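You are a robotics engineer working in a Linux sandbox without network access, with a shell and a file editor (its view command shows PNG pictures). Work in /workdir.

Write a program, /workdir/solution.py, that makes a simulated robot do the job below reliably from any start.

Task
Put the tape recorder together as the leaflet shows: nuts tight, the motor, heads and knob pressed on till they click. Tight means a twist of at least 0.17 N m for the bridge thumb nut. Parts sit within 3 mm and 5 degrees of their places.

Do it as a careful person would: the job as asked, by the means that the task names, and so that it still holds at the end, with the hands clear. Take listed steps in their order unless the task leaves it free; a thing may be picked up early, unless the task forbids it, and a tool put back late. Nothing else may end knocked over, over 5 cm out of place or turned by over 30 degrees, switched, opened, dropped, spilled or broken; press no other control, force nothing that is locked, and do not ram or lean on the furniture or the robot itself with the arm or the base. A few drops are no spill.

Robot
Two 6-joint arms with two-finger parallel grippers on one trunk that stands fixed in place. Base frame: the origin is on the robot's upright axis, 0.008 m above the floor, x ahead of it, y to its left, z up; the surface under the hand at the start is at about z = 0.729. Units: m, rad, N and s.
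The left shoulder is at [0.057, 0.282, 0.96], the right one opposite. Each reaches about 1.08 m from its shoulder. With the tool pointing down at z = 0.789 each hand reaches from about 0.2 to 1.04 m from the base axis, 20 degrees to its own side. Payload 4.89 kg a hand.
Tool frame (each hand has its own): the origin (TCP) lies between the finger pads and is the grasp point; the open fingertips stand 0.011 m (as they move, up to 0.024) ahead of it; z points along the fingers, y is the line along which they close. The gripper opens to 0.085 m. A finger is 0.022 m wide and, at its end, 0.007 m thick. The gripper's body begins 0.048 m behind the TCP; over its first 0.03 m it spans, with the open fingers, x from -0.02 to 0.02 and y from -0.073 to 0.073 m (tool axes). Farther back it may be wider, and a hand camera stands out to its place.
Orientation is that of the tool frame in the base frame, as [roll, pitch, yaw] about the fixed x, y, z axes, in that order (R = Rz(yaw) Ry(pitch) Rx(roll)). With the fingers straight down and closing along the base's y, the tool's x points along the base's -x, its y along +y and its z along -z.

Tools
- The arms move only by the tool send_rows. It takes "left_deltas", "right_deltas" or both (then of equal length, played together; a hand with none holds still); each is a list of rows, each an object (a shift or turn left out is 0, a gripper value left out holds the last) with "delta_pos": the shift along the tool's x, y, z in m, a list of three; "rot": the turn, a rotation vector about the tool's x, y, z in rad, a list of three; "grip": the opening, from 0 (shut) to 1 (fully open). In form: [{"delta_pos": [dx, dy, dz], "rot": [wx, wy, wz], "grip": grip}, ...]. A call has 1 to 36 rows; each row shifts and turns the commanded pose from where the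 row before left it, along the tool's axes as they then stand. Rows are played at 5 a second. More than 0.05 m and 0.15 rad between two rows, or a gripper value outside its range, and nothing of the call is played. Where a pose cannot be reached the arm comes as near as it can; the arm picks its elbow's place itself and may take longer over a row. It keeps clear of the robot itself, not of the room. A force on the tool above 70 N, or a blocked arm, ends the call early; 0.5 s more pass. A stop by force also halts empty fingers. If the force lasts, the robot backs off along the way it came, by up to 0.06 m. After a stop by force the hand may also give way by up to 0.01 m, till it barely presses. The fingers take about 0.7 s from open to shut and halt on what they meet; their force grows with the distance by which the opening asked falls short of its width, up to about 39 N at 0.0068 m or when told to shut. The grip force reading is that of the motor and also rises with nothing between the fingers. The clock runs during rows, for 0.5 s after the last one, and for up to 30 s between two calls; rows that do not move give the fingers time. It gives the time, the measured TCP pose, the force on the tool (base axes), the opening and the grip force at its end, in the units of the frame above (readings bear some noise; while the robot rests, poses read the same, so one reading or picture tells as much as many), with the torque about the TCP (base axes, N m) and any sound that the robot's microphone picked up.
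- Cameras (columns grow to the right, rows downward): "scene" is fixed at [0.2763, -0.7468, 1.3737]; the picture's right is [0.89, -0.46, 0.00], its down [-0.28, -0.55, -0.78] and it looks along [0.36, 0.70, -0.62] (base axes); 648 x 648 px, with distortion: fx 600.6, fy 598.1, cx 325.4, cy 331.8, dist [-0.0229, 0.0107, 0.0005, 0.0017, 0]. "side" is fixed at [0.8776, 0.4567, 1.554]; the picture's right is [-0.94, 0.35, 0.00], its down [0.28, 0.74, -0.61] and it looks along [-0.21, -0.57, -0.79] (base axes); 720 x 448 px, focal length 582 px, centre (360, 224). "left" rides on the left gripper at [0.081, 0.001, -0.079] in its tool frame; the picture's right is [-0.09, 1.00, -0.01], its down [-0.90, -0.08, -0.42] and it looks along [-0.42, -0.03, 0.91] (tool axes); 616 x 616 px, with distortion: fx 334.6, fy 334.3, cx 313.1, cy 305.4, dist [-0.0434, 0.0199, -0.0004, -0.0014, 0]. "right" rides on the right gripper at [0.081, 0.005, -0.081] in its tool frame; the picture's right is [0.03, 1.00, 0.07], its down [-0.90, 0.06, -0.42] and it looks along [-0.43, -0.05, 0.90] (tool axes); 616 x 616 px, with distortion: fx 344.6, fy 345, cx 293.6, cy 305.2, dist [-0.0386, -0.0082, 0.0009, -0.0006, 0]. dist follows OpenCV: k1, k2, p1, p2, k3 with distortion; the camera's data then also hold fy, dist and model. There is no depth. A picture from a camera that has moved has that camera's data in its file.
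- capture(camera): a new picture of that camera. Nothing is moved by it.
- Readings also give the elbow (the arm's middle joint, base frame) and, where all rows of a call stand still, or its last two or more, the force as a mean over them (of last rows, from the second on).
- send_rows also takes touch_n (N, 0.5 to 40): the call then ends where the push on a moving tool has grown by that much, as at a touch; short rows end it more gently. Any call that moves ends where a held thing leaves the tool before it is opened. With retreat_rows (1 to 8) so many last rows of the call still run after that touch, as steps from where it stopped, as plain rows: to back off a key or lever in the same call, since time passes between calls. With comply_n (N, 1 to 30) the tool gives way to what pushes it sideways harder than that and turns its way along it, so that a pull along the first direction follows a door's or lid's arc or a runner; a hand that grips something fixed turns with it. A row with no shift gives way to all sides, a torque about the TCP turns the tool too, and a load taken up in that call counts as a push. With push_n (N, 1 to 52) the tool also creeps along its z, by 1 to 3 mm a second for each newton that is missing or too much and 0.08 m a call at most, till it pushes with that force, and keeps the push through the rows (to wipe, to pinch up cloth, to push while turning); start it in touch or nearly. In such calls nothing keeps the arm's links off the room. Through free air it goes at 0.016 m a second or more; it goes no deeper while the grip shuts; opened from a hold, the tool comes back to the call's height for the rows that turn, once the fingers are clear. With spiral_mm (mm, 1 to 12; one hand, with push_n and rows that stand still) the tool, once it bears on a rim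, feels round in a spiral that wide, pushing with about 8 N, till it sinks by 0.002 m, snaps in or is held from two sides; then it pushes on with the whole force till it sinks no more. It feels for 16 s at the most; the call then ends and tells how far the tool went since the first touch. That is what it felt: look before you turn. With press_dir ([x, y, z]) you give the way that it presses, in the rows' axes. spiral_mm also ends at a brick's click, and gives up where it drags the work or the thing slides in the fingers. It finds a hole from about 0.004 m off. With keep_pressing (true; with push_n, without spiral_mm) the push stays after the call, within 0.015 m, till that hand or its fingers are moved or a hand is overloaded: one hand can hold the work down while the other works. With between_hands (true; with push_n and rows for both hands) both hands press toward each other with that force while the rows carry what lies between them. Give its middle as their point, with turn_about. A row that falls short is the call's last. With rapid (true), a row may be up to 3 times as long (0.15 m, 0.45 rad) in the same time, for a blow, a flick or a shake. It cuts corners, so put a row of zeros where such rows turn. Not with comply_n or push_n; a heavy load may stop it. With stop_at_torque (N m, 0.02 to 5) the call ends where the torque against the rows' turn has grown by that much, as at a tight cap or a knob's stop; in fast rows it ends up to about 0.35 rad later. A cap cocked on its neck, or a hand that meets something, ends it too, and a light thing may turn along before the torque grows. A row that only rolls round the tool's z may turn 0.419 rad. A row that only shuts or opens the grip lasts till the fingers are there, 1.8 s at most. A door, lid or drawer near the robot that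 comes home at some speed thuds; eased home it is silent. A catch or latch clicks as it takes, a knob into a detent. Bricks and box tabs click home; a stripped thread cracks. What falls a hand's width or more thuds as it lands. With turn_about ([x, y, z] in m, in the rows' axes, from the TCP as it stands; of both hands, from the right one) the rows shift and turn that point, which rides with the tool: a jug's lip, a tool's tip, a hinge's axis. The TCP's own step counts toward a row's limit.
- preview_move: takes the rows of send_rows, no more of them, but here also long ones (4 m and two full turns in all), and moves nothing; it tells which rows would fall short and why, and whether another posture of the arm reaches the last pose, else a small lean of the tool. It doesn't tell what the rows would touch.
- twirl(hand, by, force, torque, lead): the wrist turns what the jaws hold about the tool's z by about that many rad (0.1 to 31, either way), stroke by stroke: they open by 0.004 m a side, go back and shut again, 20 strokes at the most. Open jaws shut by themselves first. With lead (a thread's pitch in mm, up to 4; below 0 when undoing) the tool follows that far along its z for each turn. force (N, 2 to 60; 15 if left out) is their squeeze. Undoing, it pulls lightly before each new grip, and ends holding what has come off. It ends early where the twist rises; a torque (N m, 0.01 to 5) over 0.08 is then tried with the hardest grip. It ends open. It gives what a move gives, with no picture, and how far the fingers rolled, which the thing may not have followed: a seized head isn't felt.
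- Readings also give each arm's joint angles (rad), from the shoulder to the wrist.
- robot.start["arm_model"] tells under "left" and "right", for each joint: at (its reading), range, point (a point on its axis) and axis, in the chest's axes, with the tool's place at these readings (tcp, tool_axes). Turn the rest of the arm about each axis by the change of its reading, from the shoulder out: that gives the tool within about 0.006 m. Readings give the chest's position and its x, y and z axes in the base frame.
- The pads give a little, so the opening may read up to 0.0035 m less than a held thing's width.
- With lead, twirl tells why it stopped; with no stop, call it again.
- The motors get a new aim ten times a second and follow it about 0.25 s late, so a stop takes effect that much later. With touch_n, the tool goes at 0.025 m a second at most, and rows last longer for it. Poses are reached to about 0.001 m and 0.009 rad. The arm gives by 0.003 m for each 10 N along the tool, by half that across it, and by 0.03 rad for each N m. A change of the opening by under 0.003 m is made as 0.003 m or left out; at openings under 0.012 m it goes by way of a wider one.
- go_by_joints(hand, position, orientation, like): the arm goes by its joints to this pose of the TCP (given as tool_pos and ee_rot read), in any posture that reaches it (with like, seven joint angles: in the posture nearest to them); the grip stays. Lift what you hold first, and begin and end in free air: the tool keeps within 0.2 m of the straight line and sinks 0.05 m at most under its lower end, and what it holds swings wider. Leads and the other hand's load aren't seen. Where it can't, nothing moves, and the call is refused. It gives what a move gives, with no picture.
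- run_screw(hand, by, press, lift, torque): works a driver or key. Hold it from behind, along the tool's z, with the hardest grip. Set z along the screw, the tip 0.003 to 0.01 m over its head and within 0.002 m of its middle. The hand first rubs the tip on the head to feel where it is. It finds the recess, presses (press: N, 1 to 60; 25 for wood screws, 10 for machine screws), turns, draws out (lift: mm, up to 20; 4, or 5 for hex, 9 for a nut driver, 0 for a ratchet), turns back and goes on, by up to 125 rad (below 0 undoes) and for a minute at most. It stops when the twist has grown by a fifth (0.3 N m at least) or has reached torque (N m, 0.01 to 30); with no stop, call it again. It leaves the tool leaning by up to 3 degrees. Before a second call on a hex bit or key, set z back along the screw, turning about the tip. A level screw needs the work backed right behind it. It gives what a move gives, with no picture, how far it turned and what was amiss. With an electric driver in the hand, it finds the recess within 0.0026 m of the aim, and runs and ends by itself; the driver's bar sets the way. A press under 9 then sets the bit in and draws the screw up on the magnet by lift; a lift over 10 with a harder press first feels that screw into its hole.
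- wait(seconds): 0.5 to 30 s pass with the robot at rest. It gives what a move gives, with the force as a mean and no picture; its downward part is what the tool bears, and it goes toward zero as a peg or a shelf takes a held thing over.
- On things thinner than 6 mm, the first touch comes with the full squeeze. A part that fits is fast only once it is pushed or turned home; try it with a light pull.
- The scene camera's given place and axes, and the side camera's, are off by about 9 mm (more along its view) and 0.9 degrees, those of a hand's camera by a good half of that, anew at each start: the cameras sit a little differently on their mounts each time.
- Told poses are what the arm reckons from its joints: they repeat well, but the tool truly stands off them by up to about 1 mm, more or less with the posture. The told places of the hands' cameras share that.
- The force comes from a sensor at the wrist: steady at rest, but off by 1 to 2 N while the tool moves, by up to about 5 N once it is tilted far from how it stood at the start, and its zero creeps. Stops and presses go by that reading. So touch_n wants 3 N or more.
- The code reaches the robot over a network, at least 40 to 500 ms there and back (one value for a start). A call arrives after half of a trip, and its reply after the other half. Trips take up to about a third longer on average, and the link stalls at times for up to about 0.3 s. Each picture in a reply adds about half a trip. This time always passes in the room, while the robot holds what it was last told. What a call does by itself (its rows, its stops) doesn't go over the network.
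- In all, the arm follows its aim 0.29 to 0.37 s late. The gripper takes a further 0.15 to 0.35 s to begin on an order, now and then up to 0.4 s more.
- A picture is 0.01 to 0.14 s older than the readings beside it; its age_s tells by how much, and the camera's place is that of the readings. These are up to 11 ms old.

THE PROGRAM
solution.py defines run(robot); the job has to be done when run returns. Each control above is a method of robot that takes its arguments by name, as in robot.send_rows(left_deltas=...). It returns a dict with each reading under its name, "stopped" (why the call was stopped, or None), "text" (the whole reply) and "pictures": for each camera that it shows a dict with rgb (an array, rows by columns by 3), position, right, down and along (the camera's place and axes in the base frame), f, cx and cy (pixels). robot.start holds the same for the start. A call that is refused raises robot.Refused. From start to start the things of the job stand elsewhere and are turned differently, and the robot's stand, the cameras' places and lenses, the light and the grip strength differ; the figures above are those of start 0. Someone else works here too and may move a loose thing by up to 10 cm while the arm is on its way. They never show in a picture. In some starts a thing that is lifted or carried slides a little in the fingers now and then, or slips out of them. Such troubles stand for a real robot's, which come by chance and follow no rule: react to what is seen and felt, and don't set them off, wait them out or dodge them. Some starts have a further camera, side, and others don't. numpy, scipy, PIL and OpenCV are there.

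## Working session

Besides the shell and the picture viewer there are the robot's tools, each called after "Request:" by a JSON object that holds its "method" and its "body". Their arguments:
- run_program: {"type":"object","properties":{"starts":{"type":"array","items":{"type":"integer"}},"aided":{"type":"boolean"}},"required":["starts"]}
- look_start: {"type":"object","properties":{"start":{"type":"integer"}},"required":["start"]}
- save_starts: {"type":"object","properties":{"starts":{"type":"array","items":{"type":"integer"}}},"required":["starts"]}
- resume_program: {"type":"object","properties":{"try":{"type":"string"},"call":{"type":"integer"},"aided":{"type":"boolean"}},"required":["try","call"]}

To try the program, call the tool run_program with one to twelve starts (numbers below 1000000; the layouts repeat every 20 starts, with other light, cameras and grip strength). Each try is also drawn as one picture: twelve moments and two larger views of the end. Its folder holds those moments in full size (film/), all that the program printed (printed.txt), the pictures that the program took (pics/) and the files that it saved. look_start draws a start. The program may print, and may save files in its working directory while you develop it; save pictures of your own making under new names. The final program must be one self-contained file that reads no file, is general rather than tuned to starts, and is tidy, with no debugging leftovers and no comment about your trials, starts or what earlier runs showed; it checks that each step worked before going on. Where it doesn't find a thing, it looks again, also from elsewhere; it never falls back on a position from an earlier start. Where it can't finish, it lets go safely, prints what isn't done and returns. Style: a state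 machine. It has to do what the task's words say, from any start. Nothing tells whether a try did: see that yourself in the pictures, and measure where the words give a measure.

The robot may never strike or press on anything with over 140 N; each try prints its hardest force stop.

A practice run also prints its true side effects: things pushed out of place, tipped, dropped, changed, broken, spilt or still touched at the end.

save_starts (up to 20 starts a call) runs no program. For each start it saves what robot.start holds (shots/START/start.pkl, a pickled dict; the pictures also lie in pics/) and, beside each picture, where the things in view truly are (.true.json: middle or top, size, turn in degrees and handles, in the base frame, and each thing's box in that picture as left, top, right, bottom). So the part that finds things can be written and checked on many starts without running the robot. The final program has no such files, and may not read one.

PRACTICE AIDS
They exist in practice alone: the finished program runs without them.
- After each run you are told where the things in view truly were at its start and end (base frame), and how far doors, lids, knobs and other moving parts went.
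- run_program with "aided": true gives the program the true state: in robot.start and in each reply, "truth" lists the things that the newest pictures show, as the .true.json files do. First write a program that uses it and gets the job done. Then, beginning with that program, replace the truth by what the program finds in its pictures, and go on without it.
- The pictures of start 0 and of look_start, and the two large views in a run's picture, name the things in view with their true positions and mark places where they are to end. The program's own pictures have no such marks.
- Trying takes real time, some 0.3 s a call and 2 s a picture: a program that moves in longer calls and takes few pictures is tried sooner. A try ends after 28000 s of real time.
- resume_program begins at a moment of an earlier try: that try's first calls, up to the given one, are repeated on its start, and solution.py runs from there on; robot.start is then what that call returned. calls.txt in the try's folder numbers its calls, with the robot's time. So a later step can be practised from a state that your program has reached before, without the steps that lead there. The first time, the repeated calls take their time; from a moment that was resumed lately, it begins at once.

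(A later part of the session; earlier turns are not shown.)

Request:
{"method": "run_program", "body": {"starts": [3,9,10,11], "aided": true}}

```text
start 3: the program ran to its end; ended at 1777 s after 1023 calls; force stops 0; side effects: none; picture: runs/017_start3/film.png
truly, at the start (base frame, m): tape recorder case middle [0.718, 0.128, 0.776], turned -87.0 degrees; capstan flywheel middle [0.655, 0.342, 0.76], turned -158.0 degrees; idler wheel middle [0.762, -0.101, 0.744], turned 15.0 degrees; reel platter middle [0.564, 0.288, 0.747], turned -139.0 degrees; reel platter middle [0.556, 0.217, 0.747], turned 90.0 degrees; head bridge middle [0.513, -0.097, 0.749], turned -71.0 degrees; pinch roller middle [0.608, 0.053, 0.745], turned 16.0 degrees; tape guide middle [0.863, -0.216, 0.745], turned -179.0 degrees; tape guide middle [0.687, -0.094, 0.745], turned 76.0 degrees; full tape reel middle [0.795, 0.379, 0.744], turned -78.0 degrees; empty tape reel middle [0.701, -0.186, 0.744], turned -49.0 degrees; tape motor middle [0.555, 0.35, 0.754], turned -108.0 degrees; bridge thumb nut middle [0.474, 0.101, 0.746], turned 43.0 degrees; bridge thumb nut middle [0.826, -0.053, 0.746], turned -5.0 degrees; erase head middle [0.592, -0.005, 0.745], turned -131.0 degrees; play head middle [0.504, 0.221, 0.745], turned -30.0 degrees
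truly, at the end (base frame, m): tape recorder case middle [0.717, 0.127, 0.776], turned -88.0 degrees; capstan flywheel middle [0.691, 0.091, 0.795], turned -146.0 degrees; idler wheel middle [0.704, 0.134, 0.781], turned 67.0 degrees; reel platter middle [0.763, 0.077, 0.783], turned -157.0 degrees; reel platter middle [0.758, 0.181, 0.783], turned 93.0 degrees; head bridge middle [0.677, 0.125, 0.803], turned -87.0 degrees; pinch roller middle [0.678, 0.087, 0.815], turned -24.0 degrees; tape guide middle [0.694, 0.067, 0.805], turned -140.0 degrees; tape guide middle [0.688, 0.18, 0.805], turned 160.0 degrees; full tape reel middle [0.795, 0.379, 0.744], turned -78.0 degrees; empty tape reel middle [0.701, -0.186, 0.744], turned -49.0 degrees; tape motor middle [0.711, 0.156, 0.768], turned -51.0 degrees; bridge thumb nut middle [0.672, 0.201, 0.805], turned 32.0 degrees; bridge thumb nut middle [0.678, 0.051, 0.805], turned -14.0 degrees; erase head middle [0.684, 0.155, 0.806], turned -87.0 degrees; play head middle [0.686, 0.126, 0.807], turned -87.0 degrees
Not fitted: pinch roller, empty reel, full reel, knob
left 4 t1777 pinch roller:CHECK>HUNT pinch roller:CHOOSE>TAKE_STOCK*5 pinch roller:INSPECT>HUNT

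start 9: the program ran to its end; ended at 2372 s after 1073 calls; force stops 0; side effects: none; picture: runs/017_start9/film.png
truly, at the start (base frame, m): tape recorder case middle [0.746, -0.083, 0.763], turned -92.0 degrees; capstan flywheel middle [0.606, 0.096, 0.749], turned -53.0 degrees; idler wheel middle [0.674, 0.063, 0.734], turned -33.0 degrees; reel platter middle [0.53, -0.434, 0.737], turned -65.0 degrees; reel platter middle [0.56, -0.282, 0.737], turned 107.0 degrees; head bridge middle [0.622, -0.039, 0.744], turned -91.0 degrees; pinch roller middle [0.627, -0.384, 0.735], turned 55.0 degrees; tape guide middle [0.698, -0.335, 0.735], turned 88.0 degrees; tape guide middle [0.879, -0.272, 0.735], turned 4.0 degrees; full tape reel middle [0.565, 0.182, 0.734], turned -46.0 degrees; empty tape reel middle [0.857, 0.103, 0.734], turned -180.0 degrees; tape motor middle [0.544, -0.018, 0.743], turned 142.0 degrees; bridge thumb nut middle [0.546, -0.14, 0.736], turned -136.0 degrees; bridge thumb nut middle [0.879, -0.091, 0.736], turned 9.0 degrees; erase head middle [0.696, -0.426, 0.735], turned 153.0 degrees; play head middle [0.714, -0.304, 0.735], turned 66.0 degrees
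truly, at the end (base frame, m): tape recorder case middle [0.743, -0.084, 0.763], turned -92.0 degrees; capstan flywheel middle [0.718, -0.115, 0.781], turned -98.0 degrees; idler wheel middle [0.732, -0.078, 0.767], turned -104.0 degrees; reel platter middle [0.781, -0.132, 0.769], turned -38.0 degrees; reel platter middle [0.784, -0.038, 0.769], turned 125.0 degrees; head bridge middle [0.707, -0.083, 0.787], turned -92.0 degrees; pinch roller middle [0.706, -0.115, 0.789], turned 27.0 degrees; tape guide middle [0.718, -0.136, 0.789], turned 140.0 degrees; tape guide middle [0.721, -0.033, 0.789], turned -36.0 degrees; full tape reel middle [0.784, -0.039, 0.784], turned -57.0 degrees; empty tape reel middle [0.781, -0.133, 0.784], turned 157.0 degrees; tape motor middle [0.74, -0.058, 0.756], turned 78.0 degrees; bridge thumb nut middle [0.703, -0.151, 0.79], turned 94.0 degrees; bridge thumb nut middle [0.707, -0.015, 0.79], turned -145.0 degrees; erase head middle [0.716, -0.056, 0.791], turned 88.0 degrees; play head middle [0.715, -0.083, 0.791], turned 88.0 degrees
left 0 t2371 motor:CHECK>PRESS

start 10: the program ran to its end; ended at 1869 s after 967 calls; force stops 0; side effects: none; picture: runs/017_start10/film.png
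truly, at the start (base frame, m): tape recorder case middle [0.732, -0.189, 0.763], turned -101.0 degrees; capstan flywheel middle [0.69, 0.051, 0.748], turned 80.0 degrees; idler wheel middle [0.655, -0.348, 0.733], turned 113.0 degrees; reel platter middle [0.499, -0.3, 0.736], turned 61.0 degrees; reel platter middle [0.586, -0.328, 0.736], turned 164.0 degrees; head bridge middle [0.553, -0.161, 0.746], turned -98.0 degrees; pinch roller middle [0.509, -0.428, 0.734], turned -171.0 degrees; tape guide middle [0.621, 0.185, 0.734], turned -176.0 degrees; tape guide middle [0.499, -0.086, 0.734], turned -37.0 degrees; full tape reel middle [0.576, 0.143, 0.733], turned 20.0 degrees; empty tape reel middle [0.694, -0.442, 0.733], turned -46.0 degrees; tape motor middle [0.799, -0.015, 0.743], turned -127.0 degrees; bridge thumb nut middle [0.547, -0.002, 0.735], turned -171.0 degrees; bridge thumb nut middle [0.62, -0.124, 0.735], turned -87.0 degrees; erase head middle [0.498, -0.38, 0.734], turned -83.0 degrees; play head middle [0.593, -0.472, 0.734], turned 162.0 degrees
truly, at the end (base frame, m): tape recorder case middle [0.731, -0.19, 0.763], turned -101.0 degrees; capstan flywheel middle [0.699, -0.218, 0.782], turned 58.0 degrees; idler wheel middle [0.72, -0.181, 0.768], turned 122.0 degrees; reel platter middle [0.763, -0.247, 0.77], turned 60.0 degrees; reel platter middle [0.781, -0.148, 0.77], turned 174.0 degrees; head bridge middle [0.694, -0.182, 0.789], turned -101.0 degrees; pinch roller middle [0.687, -0.216, 0.791], turned 154.0 degrees; tape guide middle [0.697, -0.239, 0.791], turned -166.0 degrees; tape guide middle [0.716, -0.134, 0.791], turned 30.0 degrees; full tape reel middle [0.781, -0.148, 0.785], turned -10.0 degrees; empty tape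 reel middle [0.762, -0.247, 0.785], turned -37.0 degrees; tape motor middle [0.732, -0.162, 0.756], turned -20.0 degrees; bridge thumb nut middle [0.678, -0.253, 0.792], turned 120.0 degrees; bridge thumb nut middle [0.705, -0.112, 0.792], turned 175.0 degrees; erase head middle [0.707, -0.157, 0.793], turned 79.0 degrees; play head middle [0.702, -0.184, 0.793], turned -101.0 degrees
left 0 t1869 erase head:GRASP>INSPECT

start 11: the program ran to its end; ended at 1668 s after 928 calls; force stops 0; side effects: none; picture: runs/017_start11/film.png
truly, at the start (base frame, m): tape recorder case middle [0.668, -0.081, 0.776], turned -115.0 degrees; capstan flywheel middle [0.964, 0.132, 0.761], turned 30.0 degrees; idler wheel middle [0.641, 0.166, 0.746], turned 11.0 degrees; reel platter middle [0.558, 0.251, 0.749], turned 149.0 degrees; reel platter middle [0.469, 0.129, 0.749], turned -48.0 degrees; head bridge middle [0.534, 0.015, 0.757], turned 62.0 degrees; pinch roller middle [0.429, -0.276, 0.746], turned 26.0 degrees; tape guide middle [0.425, -0.072, 0.747], turned 105.0 degrees; tape guide middle [0.424, -0.202, 0.747], turned 12.0 degrees; full tape reel middle [0.699, -0.312, 0.746], turned -147.0 degrees; empty tape reel middle [0.652, -0.411, 0.746], turned 108.0 degrees; tape motor middle [0.778, 0.169, 0.755], turned -6.0 degrees; bridge thumb nut middle [0.594, 0.15, 0.747], turned 141.0 degrees; bridge thumb nut middle [0.513, -0.348, 0.747], turned 173.0 degrees; erase head middle [0.578, -0.204, 0.746], turned -98.0 degrees; play head middle [0.784, -0.119, 0.746], turned -118.0 degrees
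truly, at the end (base frame, m): tape recorder case middle [0.667, -0.081, 0.776], turned -115.0 degrees; capstan flywheel middle [0.629, -0.101, 0.795], turned -78.0 degrees; idler wheel middle [0.659, -0.071, 0.781], turned 56.0 degrees; reel platter middle [0.684, -0.145, 0.783], turned 113.0 degrees; reel platter middle [0.727, -0.054, 0.783], turned -54.0 degrees; head bridge middle [0.632, -0.065, 0.802], turned -116.0 degrees; pinch roller middle [0.617, -0.095, 0.803], turned -45.0 degrees; tape guide middle [0.666, -0.024, 0.804], turned 119.0 degrees; tape guide middle [0.619, -0.122, 0.804], turned 42.0 degrees; full tape reel middle [0.727, -0.054, 0.798], turned -133.0 degrees; empty tape reel middle [0.683, -0.145, 0.798], turned 133.0 degrees; tape motor middle [0.675, -0.054, 0.768], turned 85.0 degrees; bridge thumb nut middle [0.662, 0.001, 0.804], turned 6.0 degrees; bridge thumb nut middle [0.599, -0.129, 0.804], turned 99.0 degrees; erase head middle [0.651, -0.043, 0.805], turned 64.0 degrees; play head middle [0.639, -0.068, 0.805], turned -116.0 degrees
left 0 t1668 knob:CHECK>PRESS
```

```bash
cd /workdir; ls v | head -80 | tr '\n' ' '; grep -h "head INSPECT" runs/017_start{3,9,10,11}/trace.txt | sed 's/INSPECT>GRASP//' | cut -c1-150
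```

```text
a.png b.png c.png leaf.png m00.png m01.png m02.png m03.png m04.png m05.png m06.png m07.png m08.png m09.png m10.png m11.png o0 o1 scenes0.png scenes1.png scenes2.png scenes3.png scenes4.png 498 t948 play head : loc s0.63 (-0.1 -0.8 0.2) tilt 90 turn 179; plan 3.3 left mat g0.1 lean 49>41 0s TRUE (-0.5 -0.9 0.5) t90 y0
525 t992 play head : loc s0.62 (-1.0 0.3 0.0) tilt 0 turn 180; plan 0.2 left seat g0.0 lean 0>1 0s TRUE (-0.1 -1.3 0.5) t0 y-179
574 t1071 erase head : loc s0.67 (-0.0 0.9 -0.2) tilt 91 turn 1; plan 3.4 left mat g0.1 lean 41>50 0s TRUE (-0.2 -1.1 0.4) t90 y0
599 t1116 erase head : loc s0.67 (-0.1 -0.2 -1.0) tilt 0 turn 180; plan 0.1 left seat g0.0 lean 0>0 0s TRUE (0.2 -0.9 0.7) t0 y-179
517 t1220 play head : loc s0.61 (-0.1 0.2 0.2) tilt 90 turn 1; plan 3.7 right mat g0.1 lean 49>41 0s TRUE (-0.9 0.3 -0.2) t90 y0
542 t1274 play head : loc s0.58 (0.6 -0.4 -0.3) tilt 0 turn 2; plan 0.1 right seat g0.0 lean 0>1 0s TRUE (-0.9 0.7 0.1) t0 y2
585 t1361 erase head : loc s0.62 (-0.6 -0.0 0.2) tilt 90 turn 1; plan 3.5 right mat g0.1 lean 49>41 0s TRUE (-0.4 0.6 -0.1) t90 y0
610 t1418 erase head : loc s0.55 (0.2 -0.3 0.2) tilt 90 turn 180; plan 6.3 right mat g0.0 lean 0>0 1s TRUE (-1.1 -0.1 -0.0) t0 y23
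635 t1475 erase head : loc s0.56 (0.4 0.1 -0.1) tilt 91 turn 180; plan 3.2 right mat g0.1 lean 41>50 0s TRUE (-0.9 0.8 0.1) t0 y166
660 t1529 erase head : loc s0.56 (0.3 -0.3 0.1) tilt 90 turn 180; plan 3.2 right mat g0.1 lean 49>41 0s TRUE (-0.2 0.0 0.2) t90 y67
685 t1584 erase head : loc s0.56 (-0.2 -0.3 -0.0) tilt 90 turn 180; plan 3.2 right mat g0.1 lean 41>49 0s TRUE (-0.9 0.1 0.1) t0 y158
710 t1638 erase head : loc s0.55 (-0.0 -0.3 0.6) tilt 90 turn 179; plan 3.2 right mat g0.1 lean 49>41 0s TRUE (-0.4 1.0 0.1) t90 y69
735 t1691 erase head : loc s0.56 (0.5 -0.4 -0.3) tilt 90 turn 180; plan 3.5 right mat g0.2 lean 33>57 0s TRUE (-1.2 0.1 -0.0) t0 y-168
760 t1746 erase head : loc s0.54 (0.1 -0.5 -0.4) tilt 90 turn 180; plan 3.2 right mat g0.1 lean 49>41 0s TRUE (-1.0 0.7 0.2) t90 y81
785 t1800 erase head : loc s0.63 (-0.2 -0.4 -0.1) tilt 0 turn 179; plan 0.1 right seat g0.0 lean 0>0 0s TRUE (-1.0 1.0 -0.0) t0 y1
541 t1137 play head : loc s0.62 (-0.1 -0.3 0.5) tilt 90 turn 3; plan 3.7 right mat g0.1 lean 49>41 0s TRUE (-0.3 -1.0 0.5) t90 y0
566 t1187 play head : loc s0.59 (0.1 0.4 -0.3) tilt 0 turn 179; plan 0.1 right seat g0.0 lean 0>1 0s TRUE (0.7 -0.2 0.8) t0 y179
609 t1260 erase head : loc s0.64 (-0.0 -0.3 -0.0) tilt 90 turn 1; plan 5.5 right mat g0.2 lean 57>33 1s TRUE (0.5 -0.8 0.3) t90 y0
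629 t1293 erase head : loc s0.63 (-0.1 0.0 -0.1) tilt 90 turn 1; plan 6.6 right mat g0.0 lean 0>0 1s TRUE (0.6 -1.0 0.5) t90 y0
654 t1344 erase head : loc s0.70 (0.1 0.2 -0.1) tilt 90 turn 0; plan 3.2 right mat g0.1 lean 41>49 0s TRUE (0.8 0.0 0.7) t90 y0
679 t1391 erase head : loc s0.70 (-0.8 0.1 -1.2) tilt 0 turn 1; plan 0.2 right seat g0.0 lean 0>0 0s TRUE (1.0 -0.9 0.8) t0 y0
492 t960 play head : loc s0.62 (0.4 0.2 -1.1) tilt 91 turn 1; plan 6.5 right mat g0.0 lean 0>0 1s TRUE (-0.8 -0.1 0.4) t90 y0
517 t1010 play head : loc s0.66 (0.3 0.1 0.0) tilt 91 turn 1; plan 3.2 right mat g0.1 lean 41>50 0s TRUE (-0.6 -0.5 0.4) t90 y0
542 t1057 play head : loc s0.62 (-0.3 -0.2 -0.9) tilt 1 turn 180; plan 0.1 right seat g0.0 lean 1>1 0s TRUE (0.1 -0.2 0.7) t0 y179
587 t1129 erase head : loc s0.63 (0.1 0.0 -0.3) tilt 90 turn 1; plan 6.7 right mat g0.3 lean 20>20 1s TRUE (0.0 0.1 0.3) t90 y0
612 t1171 erase head : loc s0.71 (-0.2 -0.2 -0.1) tilt 90 turn 1; plan 3.2 right mat g0.1 lean 49>41 0s TRUE (-0.7 0.1 0.3) t90 y0
637 t1216 erase head : loc s0.76 (-0.4 0.3 -0.3) tilt 0 turn 1; plan 0.1 right seat g0.0 lean 0>0 0s TRUE (0.3 -0.0 0.4) t0 y0
```

View /workdir/runs/017_start10/film.png

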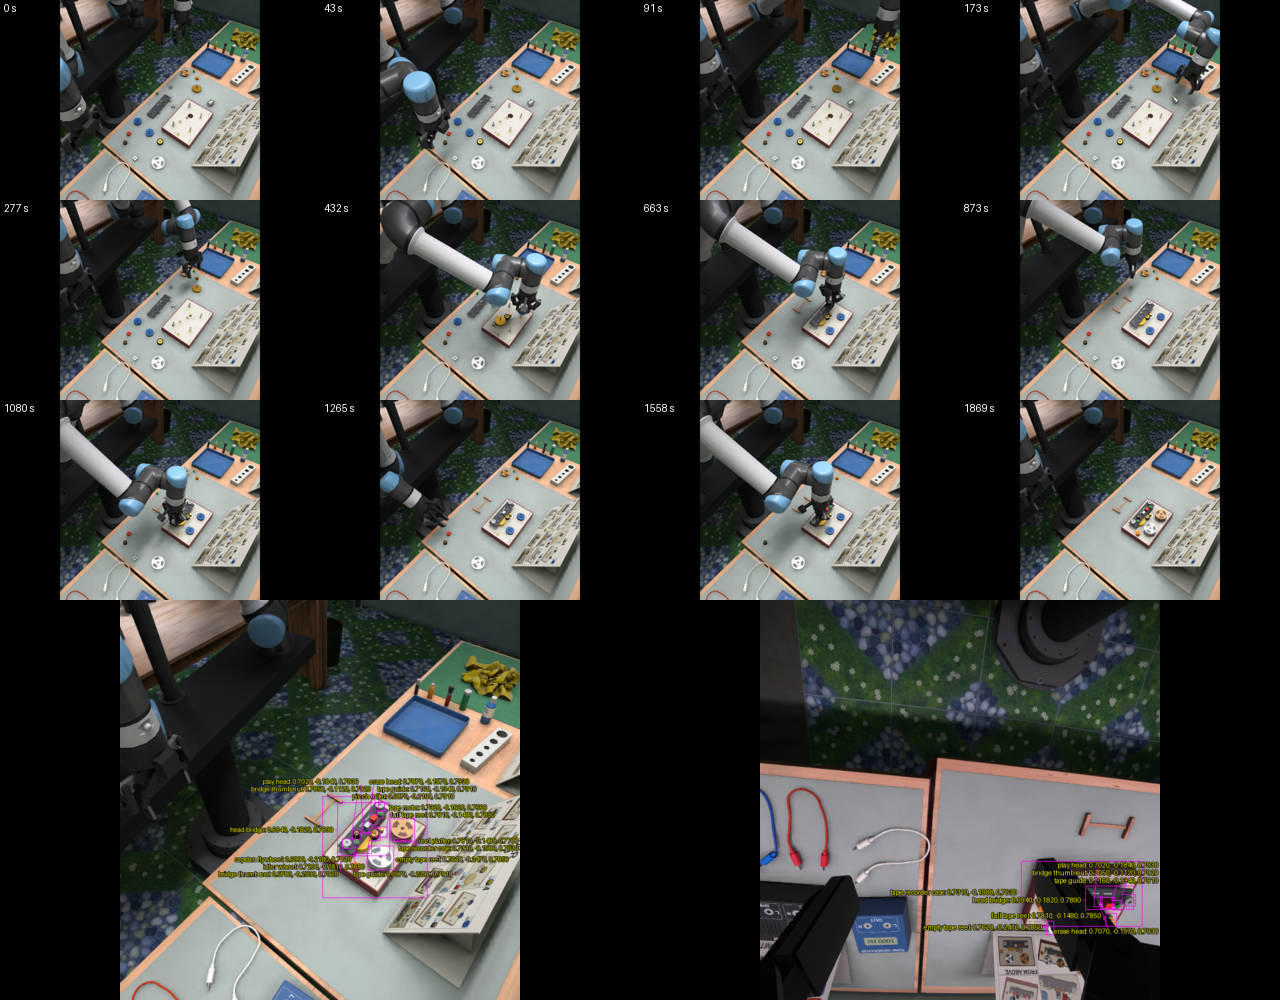

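```bash
cd /workdir && wc -l parts/*.py
```

```text
   89 parts/10_geometry.py
  138 parts/20_shape.py
  116 parts/25_kinds.py
  256 parts/30_vision.py
  134 parts/40_arm.py
  248 parts/45_finding.py
  126 parts/50_bench.py
  242 parts/60_planning.py
  427 parts/70_job.py
 1776 total
```

```bash
cd /workdir && cat parts/10_geometry.py parts/20_shape.py parts/25_kinds.py
```

```text
"""Assembles the tape recorder in the order of its leaflet.

Every part is known as a few cylinders and boxes. Their outlines are fitted to the pictures of the hand cameras, which
gives each pose; the job itself is the state machine at the end of this file.
"""
import functools
import itertools
from collections import Counter
from dataclasses import dataclass
from enum import Enum, auto

import cv2
import numpy as np
from scipy.spatial import cKDTree
from scipy.spatial.transform import Rotation

MM = 0.001
DEG = np.pi / 180
X, Y, UP = np.eye(3)


# ---------------------------------------------------------------------------------------------------------- geometry

def pose(position=(0, 0, 0), axes=np.eye(3)):
    result = np.eye(4)
    result[:3, :3] = axes
    result[:3, 3] = position
    return result


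def turn(vector):
    """The rotation matrix of a rotation vector."""
    return cv2.Rodrigues(np.asarray(vector, float))[0]


def turn_vector(axes):
    return Rotation.from_matrix(axes).as_rotvec()


def inverse(frame):
    return np.linalg.inv(frame)


def apply(frame, points):
    return np.asarray(points) @ frame[:3, :3].T + frame[:3, 3]


def shifted(frame, shift):
    return pose(frame[:3, 3] + shift, frame[:3, :3])


def spun(frame, angle):
    """The frame turned about the upright through its origin."""
    return pose(frame[:3, 3], turn(UP * angle) @ frame[:3, :3])


def unit(vectors):
    return vectors / np.maximum(np.linalg.norm(vectors, axis=-1, keepdims=True), 1e-12)


def heading(vector):
    return np.arctan2(vector[1], vector[0])


def wrapped(angle):
    return (angle + np.pi) % (2 * np.pi) - np.pi


def angle_between(first, second):
    return np.arccos(np.clip(unit(first) @ unit(second), -1, 1))


def apart(first, second):
    """The level distance of two points."""
    return np.hypot(first[0] - second[0], first[1] - second[1])


def full_circle(count):
    return np.arange(count) * 2 * np.pi / count


def tool_yaw(tool):
    return wrapped(heading(tool[:3, 1]) - np.pi / 2)


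def tool_axes(yaw, lean=0.0):
    """The tool pointing down with its camera looking toward yaw; a positive lean tips the fingers that way too."""
    return turn(UP * yaw) @ turn(-Y * lean) @ np.diag([-1.0, 1.0, -1.0])


# ------------------------------------------------------------------------------------------------------------ shapes

@dataclass
class Round:
    """An upright cylinder, in mm; without height it is a mark or a hole's mouth."""
    radius: float
    bottom: float
    top: float
    paint: str
    x: float = 0.0
    y: float = 0.0
    outlined: bool = True


@dataclass
class Block:
    """A box, in mm; flat in one direction it is a mark or a socket's mouth."""
    length: float
    width: float
    bottom: float
    top: float
    paint: str
    x: float = 0.0
    y: float = 0.0
    outlined: bool = True


class Shape:
    """A rigid thing made of rounds and blocks, scaled to metres."""

    def __init__(self, pieces, scale=1.0):
        self.size = size = scale * MM
        self.pieces = pieces
        self.is_round = np.array([isinstance(piece, Round) for piece in pieces])
        self.middles = size * np.array([(piece.x, piece.y, (piece.bottom + piece.top) / 2) for piece in pieces])
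        self.halves = size * np.array([
            (*((piece.radius, piece.radius) if is_round else (piece.length / 2, piece.width / 2)),
             (piece.top - piece.bottom) / 2) for piece, is_round in zip(pieces, self.is_round)])
        self.solid = self.halves.min(axis=1) > 0
        self.height = (self.middles + self.halves)[:, 2].max()
        self.radius = self.halves[:, :2].max()
        self.middle = UP * self.height / 2
        self.extent = np.linalg.norm(np.abs(self.middles - self.middle) + self.halves, axis=1).max()
        edges = [(np.empty((0, 3)), np.empty((0, 3)))]
        edges += [self._rims(i) if self.is_round[i] else self._borders(i)
                  for i, piece in enumerate(pieces) if piece.outlined]
        self.edge_points, self.edge_ways = (np.vstack(column) for column in zip(*edges))
        spots = [self._spots(i) for i in range(len(pieces))]
        self.spots = np.vstack(spots)
        self.paints = np.repeat([piece.paint for piece in pieces], [len(points) for points in spots])

    def _rims(self, index):
        radius, _, half = self.halves[index]
        count = int(np.clip(round(self.pieces[index].radius / 3) * 8, 16, 40))
        angles = full_circle(count)
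        outward = np.column_stack([np.cos(angles), np.sin(angles), 0 * angles])
        levels = (-half, half) if half > 0 else (0.0,)
        points = [self.middles[index] + radius * outward + UP * level for level in levels]
        return np.vstack(points), np.tile(np.cross(UP, outward), (len(levels), 1))

    def _borders(self, index):
        half = self.halves[index]
        points, ways = [], []
        for axis in np.flatnonzero(half):
            count = int(np.clip(round(np.sqrt(half[axis] / MM)) * 2, 2, 24))
            for corner in itertools.product(*[{0.0} if i == axis else {-half[i], half[i]} for i in range(3)]):
                steps = (2 * np.arange(count) + 1 - count) / (count + 0.5) * half[axis]
                points.append(self.middles[index] + corner + np.outer(steps, np.eye(3)[axis]))
                ways.append(np.tile(np.eye(3)[axis], (count, 1)))
        return np.vstack(points), np.vstack(ways)

    def _spots(self, index):
        """Points on the faces of a piece where its paint is looked for."""
        if self.is_round[index]:
            ring = [(np.cos(angle), np.sin(angle)) for angle in full_circle(8)]
            rings = ((0.8, -1), (1, 0), (0.8, 1)) if self.solid[index] else ((0.8, 0),)
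            spots = [(x * part, y * part, z) for x, y in ring for part, z in rings]
        else:
            spots = [np.roll((side, a, b), axis) for axis in range(3) for side in (-1, 1)
                     for a in (-0.6, 0.6) for b in (-0.6, 0.6) if self.solid[index] or not self.halves[index, axis]]
        return self.middles[index] + np.unique(np.array(spots) * self.halves[index], axis=0)

    def edges(self, eye):
        """Points and directions of all edges, with the flanks that the cylinders show to the eye."""
        tall = self.is_round & (self.halves[:, 2] > 1.6 * MM)
        middles, halves = self.middles[tall], self.halves[tall]
        toward = (eye - middles) * (1, 1, 0)
        cosine = np.minimum(halves[:, :1] / np.maximum(np.linalg.norm(toward, axis=1, keepdims=True), 1e-9), 1)
        toward = unit(toward)
        flanks = [middles + halves[:, :1] * (cosine * toward + side * np.sqrt(1 - cosine ** 2) * np.cross(UP, toward))
                  + UP * halves[:, 2:] * level for side in (-1, 1) for level in (-0.72, -0.36, 0, 0.36, 0.72)]
        return np.vstack([self.edge_points, *flanks]), np.vstack([self.edge_ways, np.tile(UP, (10 * len(middles), 1))])

    def hides(self, points, eye, margin=-0.1 * MM):
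        """Which points the solid pieces, grown by the margin, hide from the eye."""
        halves, is_round = self.halves[self.solid] + margin, self.is_round[self.solid]
        start = points[:, None] - self.middles[self.solid]
        ray = (eye - points)[:, None] + 1e-12
        first, second = (-halves - start) / ray, (halves - start) / ray
        enter, leave = np.minimum(first, second).max(axis=2), np.maximum(first, second).min(axis=2)
        level = (ray[..., :2] ** 2).sum(axis=2)
        nearest = -(start[..., :2] * ray[..., :2]).sum(axis=2) / level
        chord = np.sqrt(np.maximum(nearest ** 2 - ((start[..., :2] ** 2).sum(axis=2) - halves[:, 0] ** 2) / level, 0))
        enter = np.where(is_round, np.maximum(enter, nearest - chord), enter)
        leave = np.where(is_round, np.minimum(leave, nearest + chord), leave)
        return (np.minimum(leave, 1) > np.maximum(enter, 0)).any(axis=1)

    def distances(self, points):
        """The distance of each point from each solid piece, below zero inside it."""
        offset = np.abs(points[:, None] - self.middles[self.solid])
        outside = offset - self.halves[self.solid]
        is_round = self.is_round[self.solid]
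        outside[:, is_round, 0] = np.hypot(offset[:, is_round, 0], offset[:, is_round, 1]) \
            - self.halves[self.solid][is_round, 0]
        outside[:, is_round, 1] = -1
        return np.linalg.norm(np.maximum(outside, 0), axis=2) + np.minimum(outside.max(axis=2), 0)


def tip_reach(gap):
    """How far the fingertips stand ahead of the TCP at an opening; they swing on links of 57 mm."""
    return np.sqrt(0.057 ** 2 - ((gap - 0.0127) / 2) ** 2) - 0.0326


def finger_pieces(gap):
    half, tip = gap / 2 / MM, tip_reach(gap) / MM
    pieces = []
    for side in (-1, 1):
        pieces += [Block(22, 7.5, tip - 38, tip, 'black', y=side * (half + 3.75)),
                   Block(16, 14, tip - 38, tip - 7, 'black', y=side * (half + 7)),
                   Block(28, 38, tip - 52, tip - 36, 'black', y=side * (half + 19))]
    return pieces + [Block(40, 127 + half / 2, -95, tip - 48, 'black')]


@functools.lru_cache
def hand_shape(gap):
    """The gripper at an opening, with its camera's bracket and its flange."""
    return Shape([*finger_pieces(gap), Block(160, 60, -125, -80, '', x=19), Round(46, -190, -85, '')])


# --------------------------------------------------------------------------------------------------- the kit's parts
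# Sizes are in mm for a kit of scale one. The case's x points to the right and its y to the back.

DECK, WASHER, PILLAR, PLATE = 32.0, 33.0, 52.6, 4.0
SUPPLY, TAKE_UP, MOTOR_HOLE = (-50.1, 42.4), (50.1, 42.4), (-28.0, -4.0)
IDLER_PIN, FLYWHEEL_PIN, KNOB_PIN = (-6.4, -11.55), (34.0, -26.0), (98.1, 6.1)
STUDS = ((-72.0, -40.0), (72.0, -40.0))
BRIDGE_MIDDLE = (0.0, -38.0)
BRIDGE_HOLES, GUIDE_PINS = ((-72.0, -2.0), (72.0, -2.0)), ((-52.0, 13.0), (56.0, 13.0))
CAPSTAN_HOLE, ROLLER_PIN, ERASE_PEG, PLAY_PEG = (34.0, 12.0), (34.0, -1.0), (-28.0, 8.0), (0.0, 8.0)


@dataclass(eq=False)
class Kind:
    """A sort of part."""
    name: str
    pieces: list  # the first is the one to grip
    key_paint: str
    rests: tuple = (0,)  # the tilts about its x at which it may lie, the usual one first
    twins: tuple = ((0, 0, 0),)  # the turns after which only small marks tell it from itself
    is_round: bool = True
    tips: float = 2.0  # how high above its foot the fingertips grip it when it stands
    ledge: float = 0.0  # the height of a shoulder that the fingers can't pass


def pin(place, top):
    return [Round(6.2, WASHER, WASHER, '', *place), Round(2.95, WASHER, top - 2.3, '', *place),
            Round(2.0, top - 2.3, top, '', *place, outlined=False)]


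def stud(place):
    return [Round(5.8, DECK, PILLAR, '', *place), Round(3.0, PILLAR, 67.5, '', *place),
            Round(2.0, 67.5, 69.5, '', *place, outlined=False)]


def head(name, paint):
    pieces = [Block(17, 13, 0, 17, paint), Block(3, 0, 5, 13, '', y=6.5), Block(12, 8, 0, 0, '')]
    twins = tuple(itertools.product((0, 180), (0, 90, 180, 270), (0,)))
    return Kind(name, pieces, paint, (90, 0), twins, is_round=False, tips=5)


def bore(radius, height, paint=''):
    return [Round(radius, level, level, paint) for level in (0, height)]


def wheel(name, radius, height, core, paint, hole):
    faces = [*bore(core, height, paint), *bore(hole, height)]
    return Kind(name, [Round(radius, 0, height, 'black'), *faces], 'black', (0, 90), tips=4)


def reel(name, paint, core):
    pieces = [Round(29, 0, 1.5, ''), Round(29, 10.5, 12, paint), core, Round(3.6, 12, 12, '')]
    return Kind(name, pieces, paint, (0, 90), tips=-0.3)


CASE = Kind('case', [
    Block(225.7, 154.6, 0, DECK, 'cream', y=0.4, outlined=False), Block(225.7, 154.6, DECK, DECK, '', y=0.4),
    Block(232.1, 161, 32.9, 32.9, '', y=0.4), Round(13.4, DECK, DECK, '', *MOTOR_HOLE),
    *[Block(3.2, 161, 0, 32.9, 'red', side * 114.45, 0.4, False) for side in (-1, 1)],
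    *[Block(232.1, 3.2, 0, 32.9, 'red', 0, 0.4 + side * 78.9, False) for side in (-1, 1)],
    *pin(SUPPLY, 72), *pin(TAKE_UP, 72), *pin(IDLER_PIN, 49.5), *pin(FLYWHEEL_PIN, 45.5), *pin(KNOB_PIN, 46.5),
    *stud(STUDS[0]), *stud(STUDS[1])], 'red', is_round=False)
BRIDGE = Kind('bridge', [
    Block(168, 42, 0, PLATE, 'dark'), Round(3.95, PLATE, PLATE, '', *CAPSTAN_HOLE),
    *[Round(3.6, PLATE, PLATE, '', *place) for place in BRIDGE_HOLES],
    *[Round(2.75, PLATE, 18, '', *place) for place in (*GUIDE_PINS, ROLLER_PIN)],
    *[Round(2.0, 18, 20, '', *place, outlined=False) for place in (*GUIDE_PINS, ROLLER_PIN)],
    *[Block(9, 5, PLATE, 11.5, '', *place) for place in (ERASE_PEG, PLAY_PEG)]],
    'dark', twins=((0, 0, 0), (0, 0, 180)), is_round=False, tips=-1.2)
FLYWHEEL = Kind('flywheel', [Round(26.7, 0, 14, 'brass'), Round(3, 14, 40, ''), Round(2, 40, 42, '', outlined=False)],
                'brass', (0, 131))
MOTOR = Kind('motor', [Round(6.8, 24, 38, 'brass'), Round(15.7, 22, 24, 'steel'), Round(13, 0, 22, 'steel')],
             'brass', (82, 0), tips=25, ledge=25)
PLATTER = Kind('platter', [Round(19.7, 0, 12, 'blue'), Round(8.6, 12, 18, 'blue'), *bore(3.1, 18)], 'blue', (0, 90, 180))
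NUT = Kind('thumb nut', [Round(10.5, 5, 15, 'steel'), Round(7, 0, 5, 'steel'), *bore(3.3, 15)],
           'steel', (0, 90, 180), tips=6.5)
GUIDE = Kind('tape guide', [Round(6.5, 0, 1.9, 'green'), Round(5.5, 1.9, 12.1, 'green', outlined=False),
                            Round(6.5, 12.1, 14, 'green'), *bore(3.65, 14)], 'green', (0, 90), tips=6)
KNOB = Kind('knob', [Round(10, 0, 16, 'orange'), Round(8.5, 16, 17, 'orange', outlined=False), Round(4, 0, 0, '')],
            'orange', (0, 90), ((0, 0, 0), (180, 0, 0)), tips=4)
IDLER, ROLLER = wheel('idler', 15, 12, 10.8, 'yellow', 3.9), wheel('pinch roller', 9.25, 12.7, 5.7, 'brass', 3.65)
ERASE_HEAD, PLAY_HEAD = head('erase head', 'red'), head('play head', 'steel')
FULL_REEL = reel('full reel', 'tan', Round(27, 1.5, 10.5, '', outlined=False))
EMPTY_REEL = reel('empty reel', 'white', Round(11, 1.5, 10.5, '', outlined=False))


class Fastening(Enum):
    NONE = auto()
    CLICK = auto()
    THREAD = auto()


@dataclass(eq=False)
class Step:
    """A part's seat on the case or on the bridge, and how high above it the part's foot meets the pin or hole."""
    kind: Kind
    holder: Kind
    place: tuple
    level: float
    entry: float
    fastening: Fastening = Fastening.NONE


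LEAFLET = [
    Step(MOTOR, CASE, MOTOR_HOLE, 10, 22, Fastening.CLICK), Step(FLYWHEEL, CASE, FLYWHEEL_PIN, WASHER, 13),
    Step(IDLER, CASE, IDLER_PIN, WASHER + 1, 16),
    Step(PLATTER, CASE, SUPPLY, WASHER, 39), Step(PLATTER, CASE, TAKE_UP, WASHER, 39),
    Step(BRIDGE, CASE, BRIDGE_MIDDLE, PILLAR, 23),
    *[Step(NUT, CASE, place, PILLAR + PLATE, 13, Fastening.THREAD) for place in STUDS],
    Step(PLAY_HEAD, BRIDGE, PLAY_PEG, PLATE, 8, Fastening.CLICK),
    Step(ERASE_HEAD, BRIDGE, ERASE_PEG, PLATE, 8, Fastening.CLICK),
    *[Step(GUIDE, BRIDGE, place, PLATE, 16) for place in GUIDE_PINS], Step(ROLLER, BRIDGE, ROLLER_PIN, PLATE, 19),
    Step(EMPTY_REEL, CASE, TAKE_UP, 51, 21), Step(FULL_REEL, CASE, SUPPLY, 51, 21),
    Step(KNOB, CASE, KNOB_PIN, WASHER, 14, Fastening.CLICK)]
```

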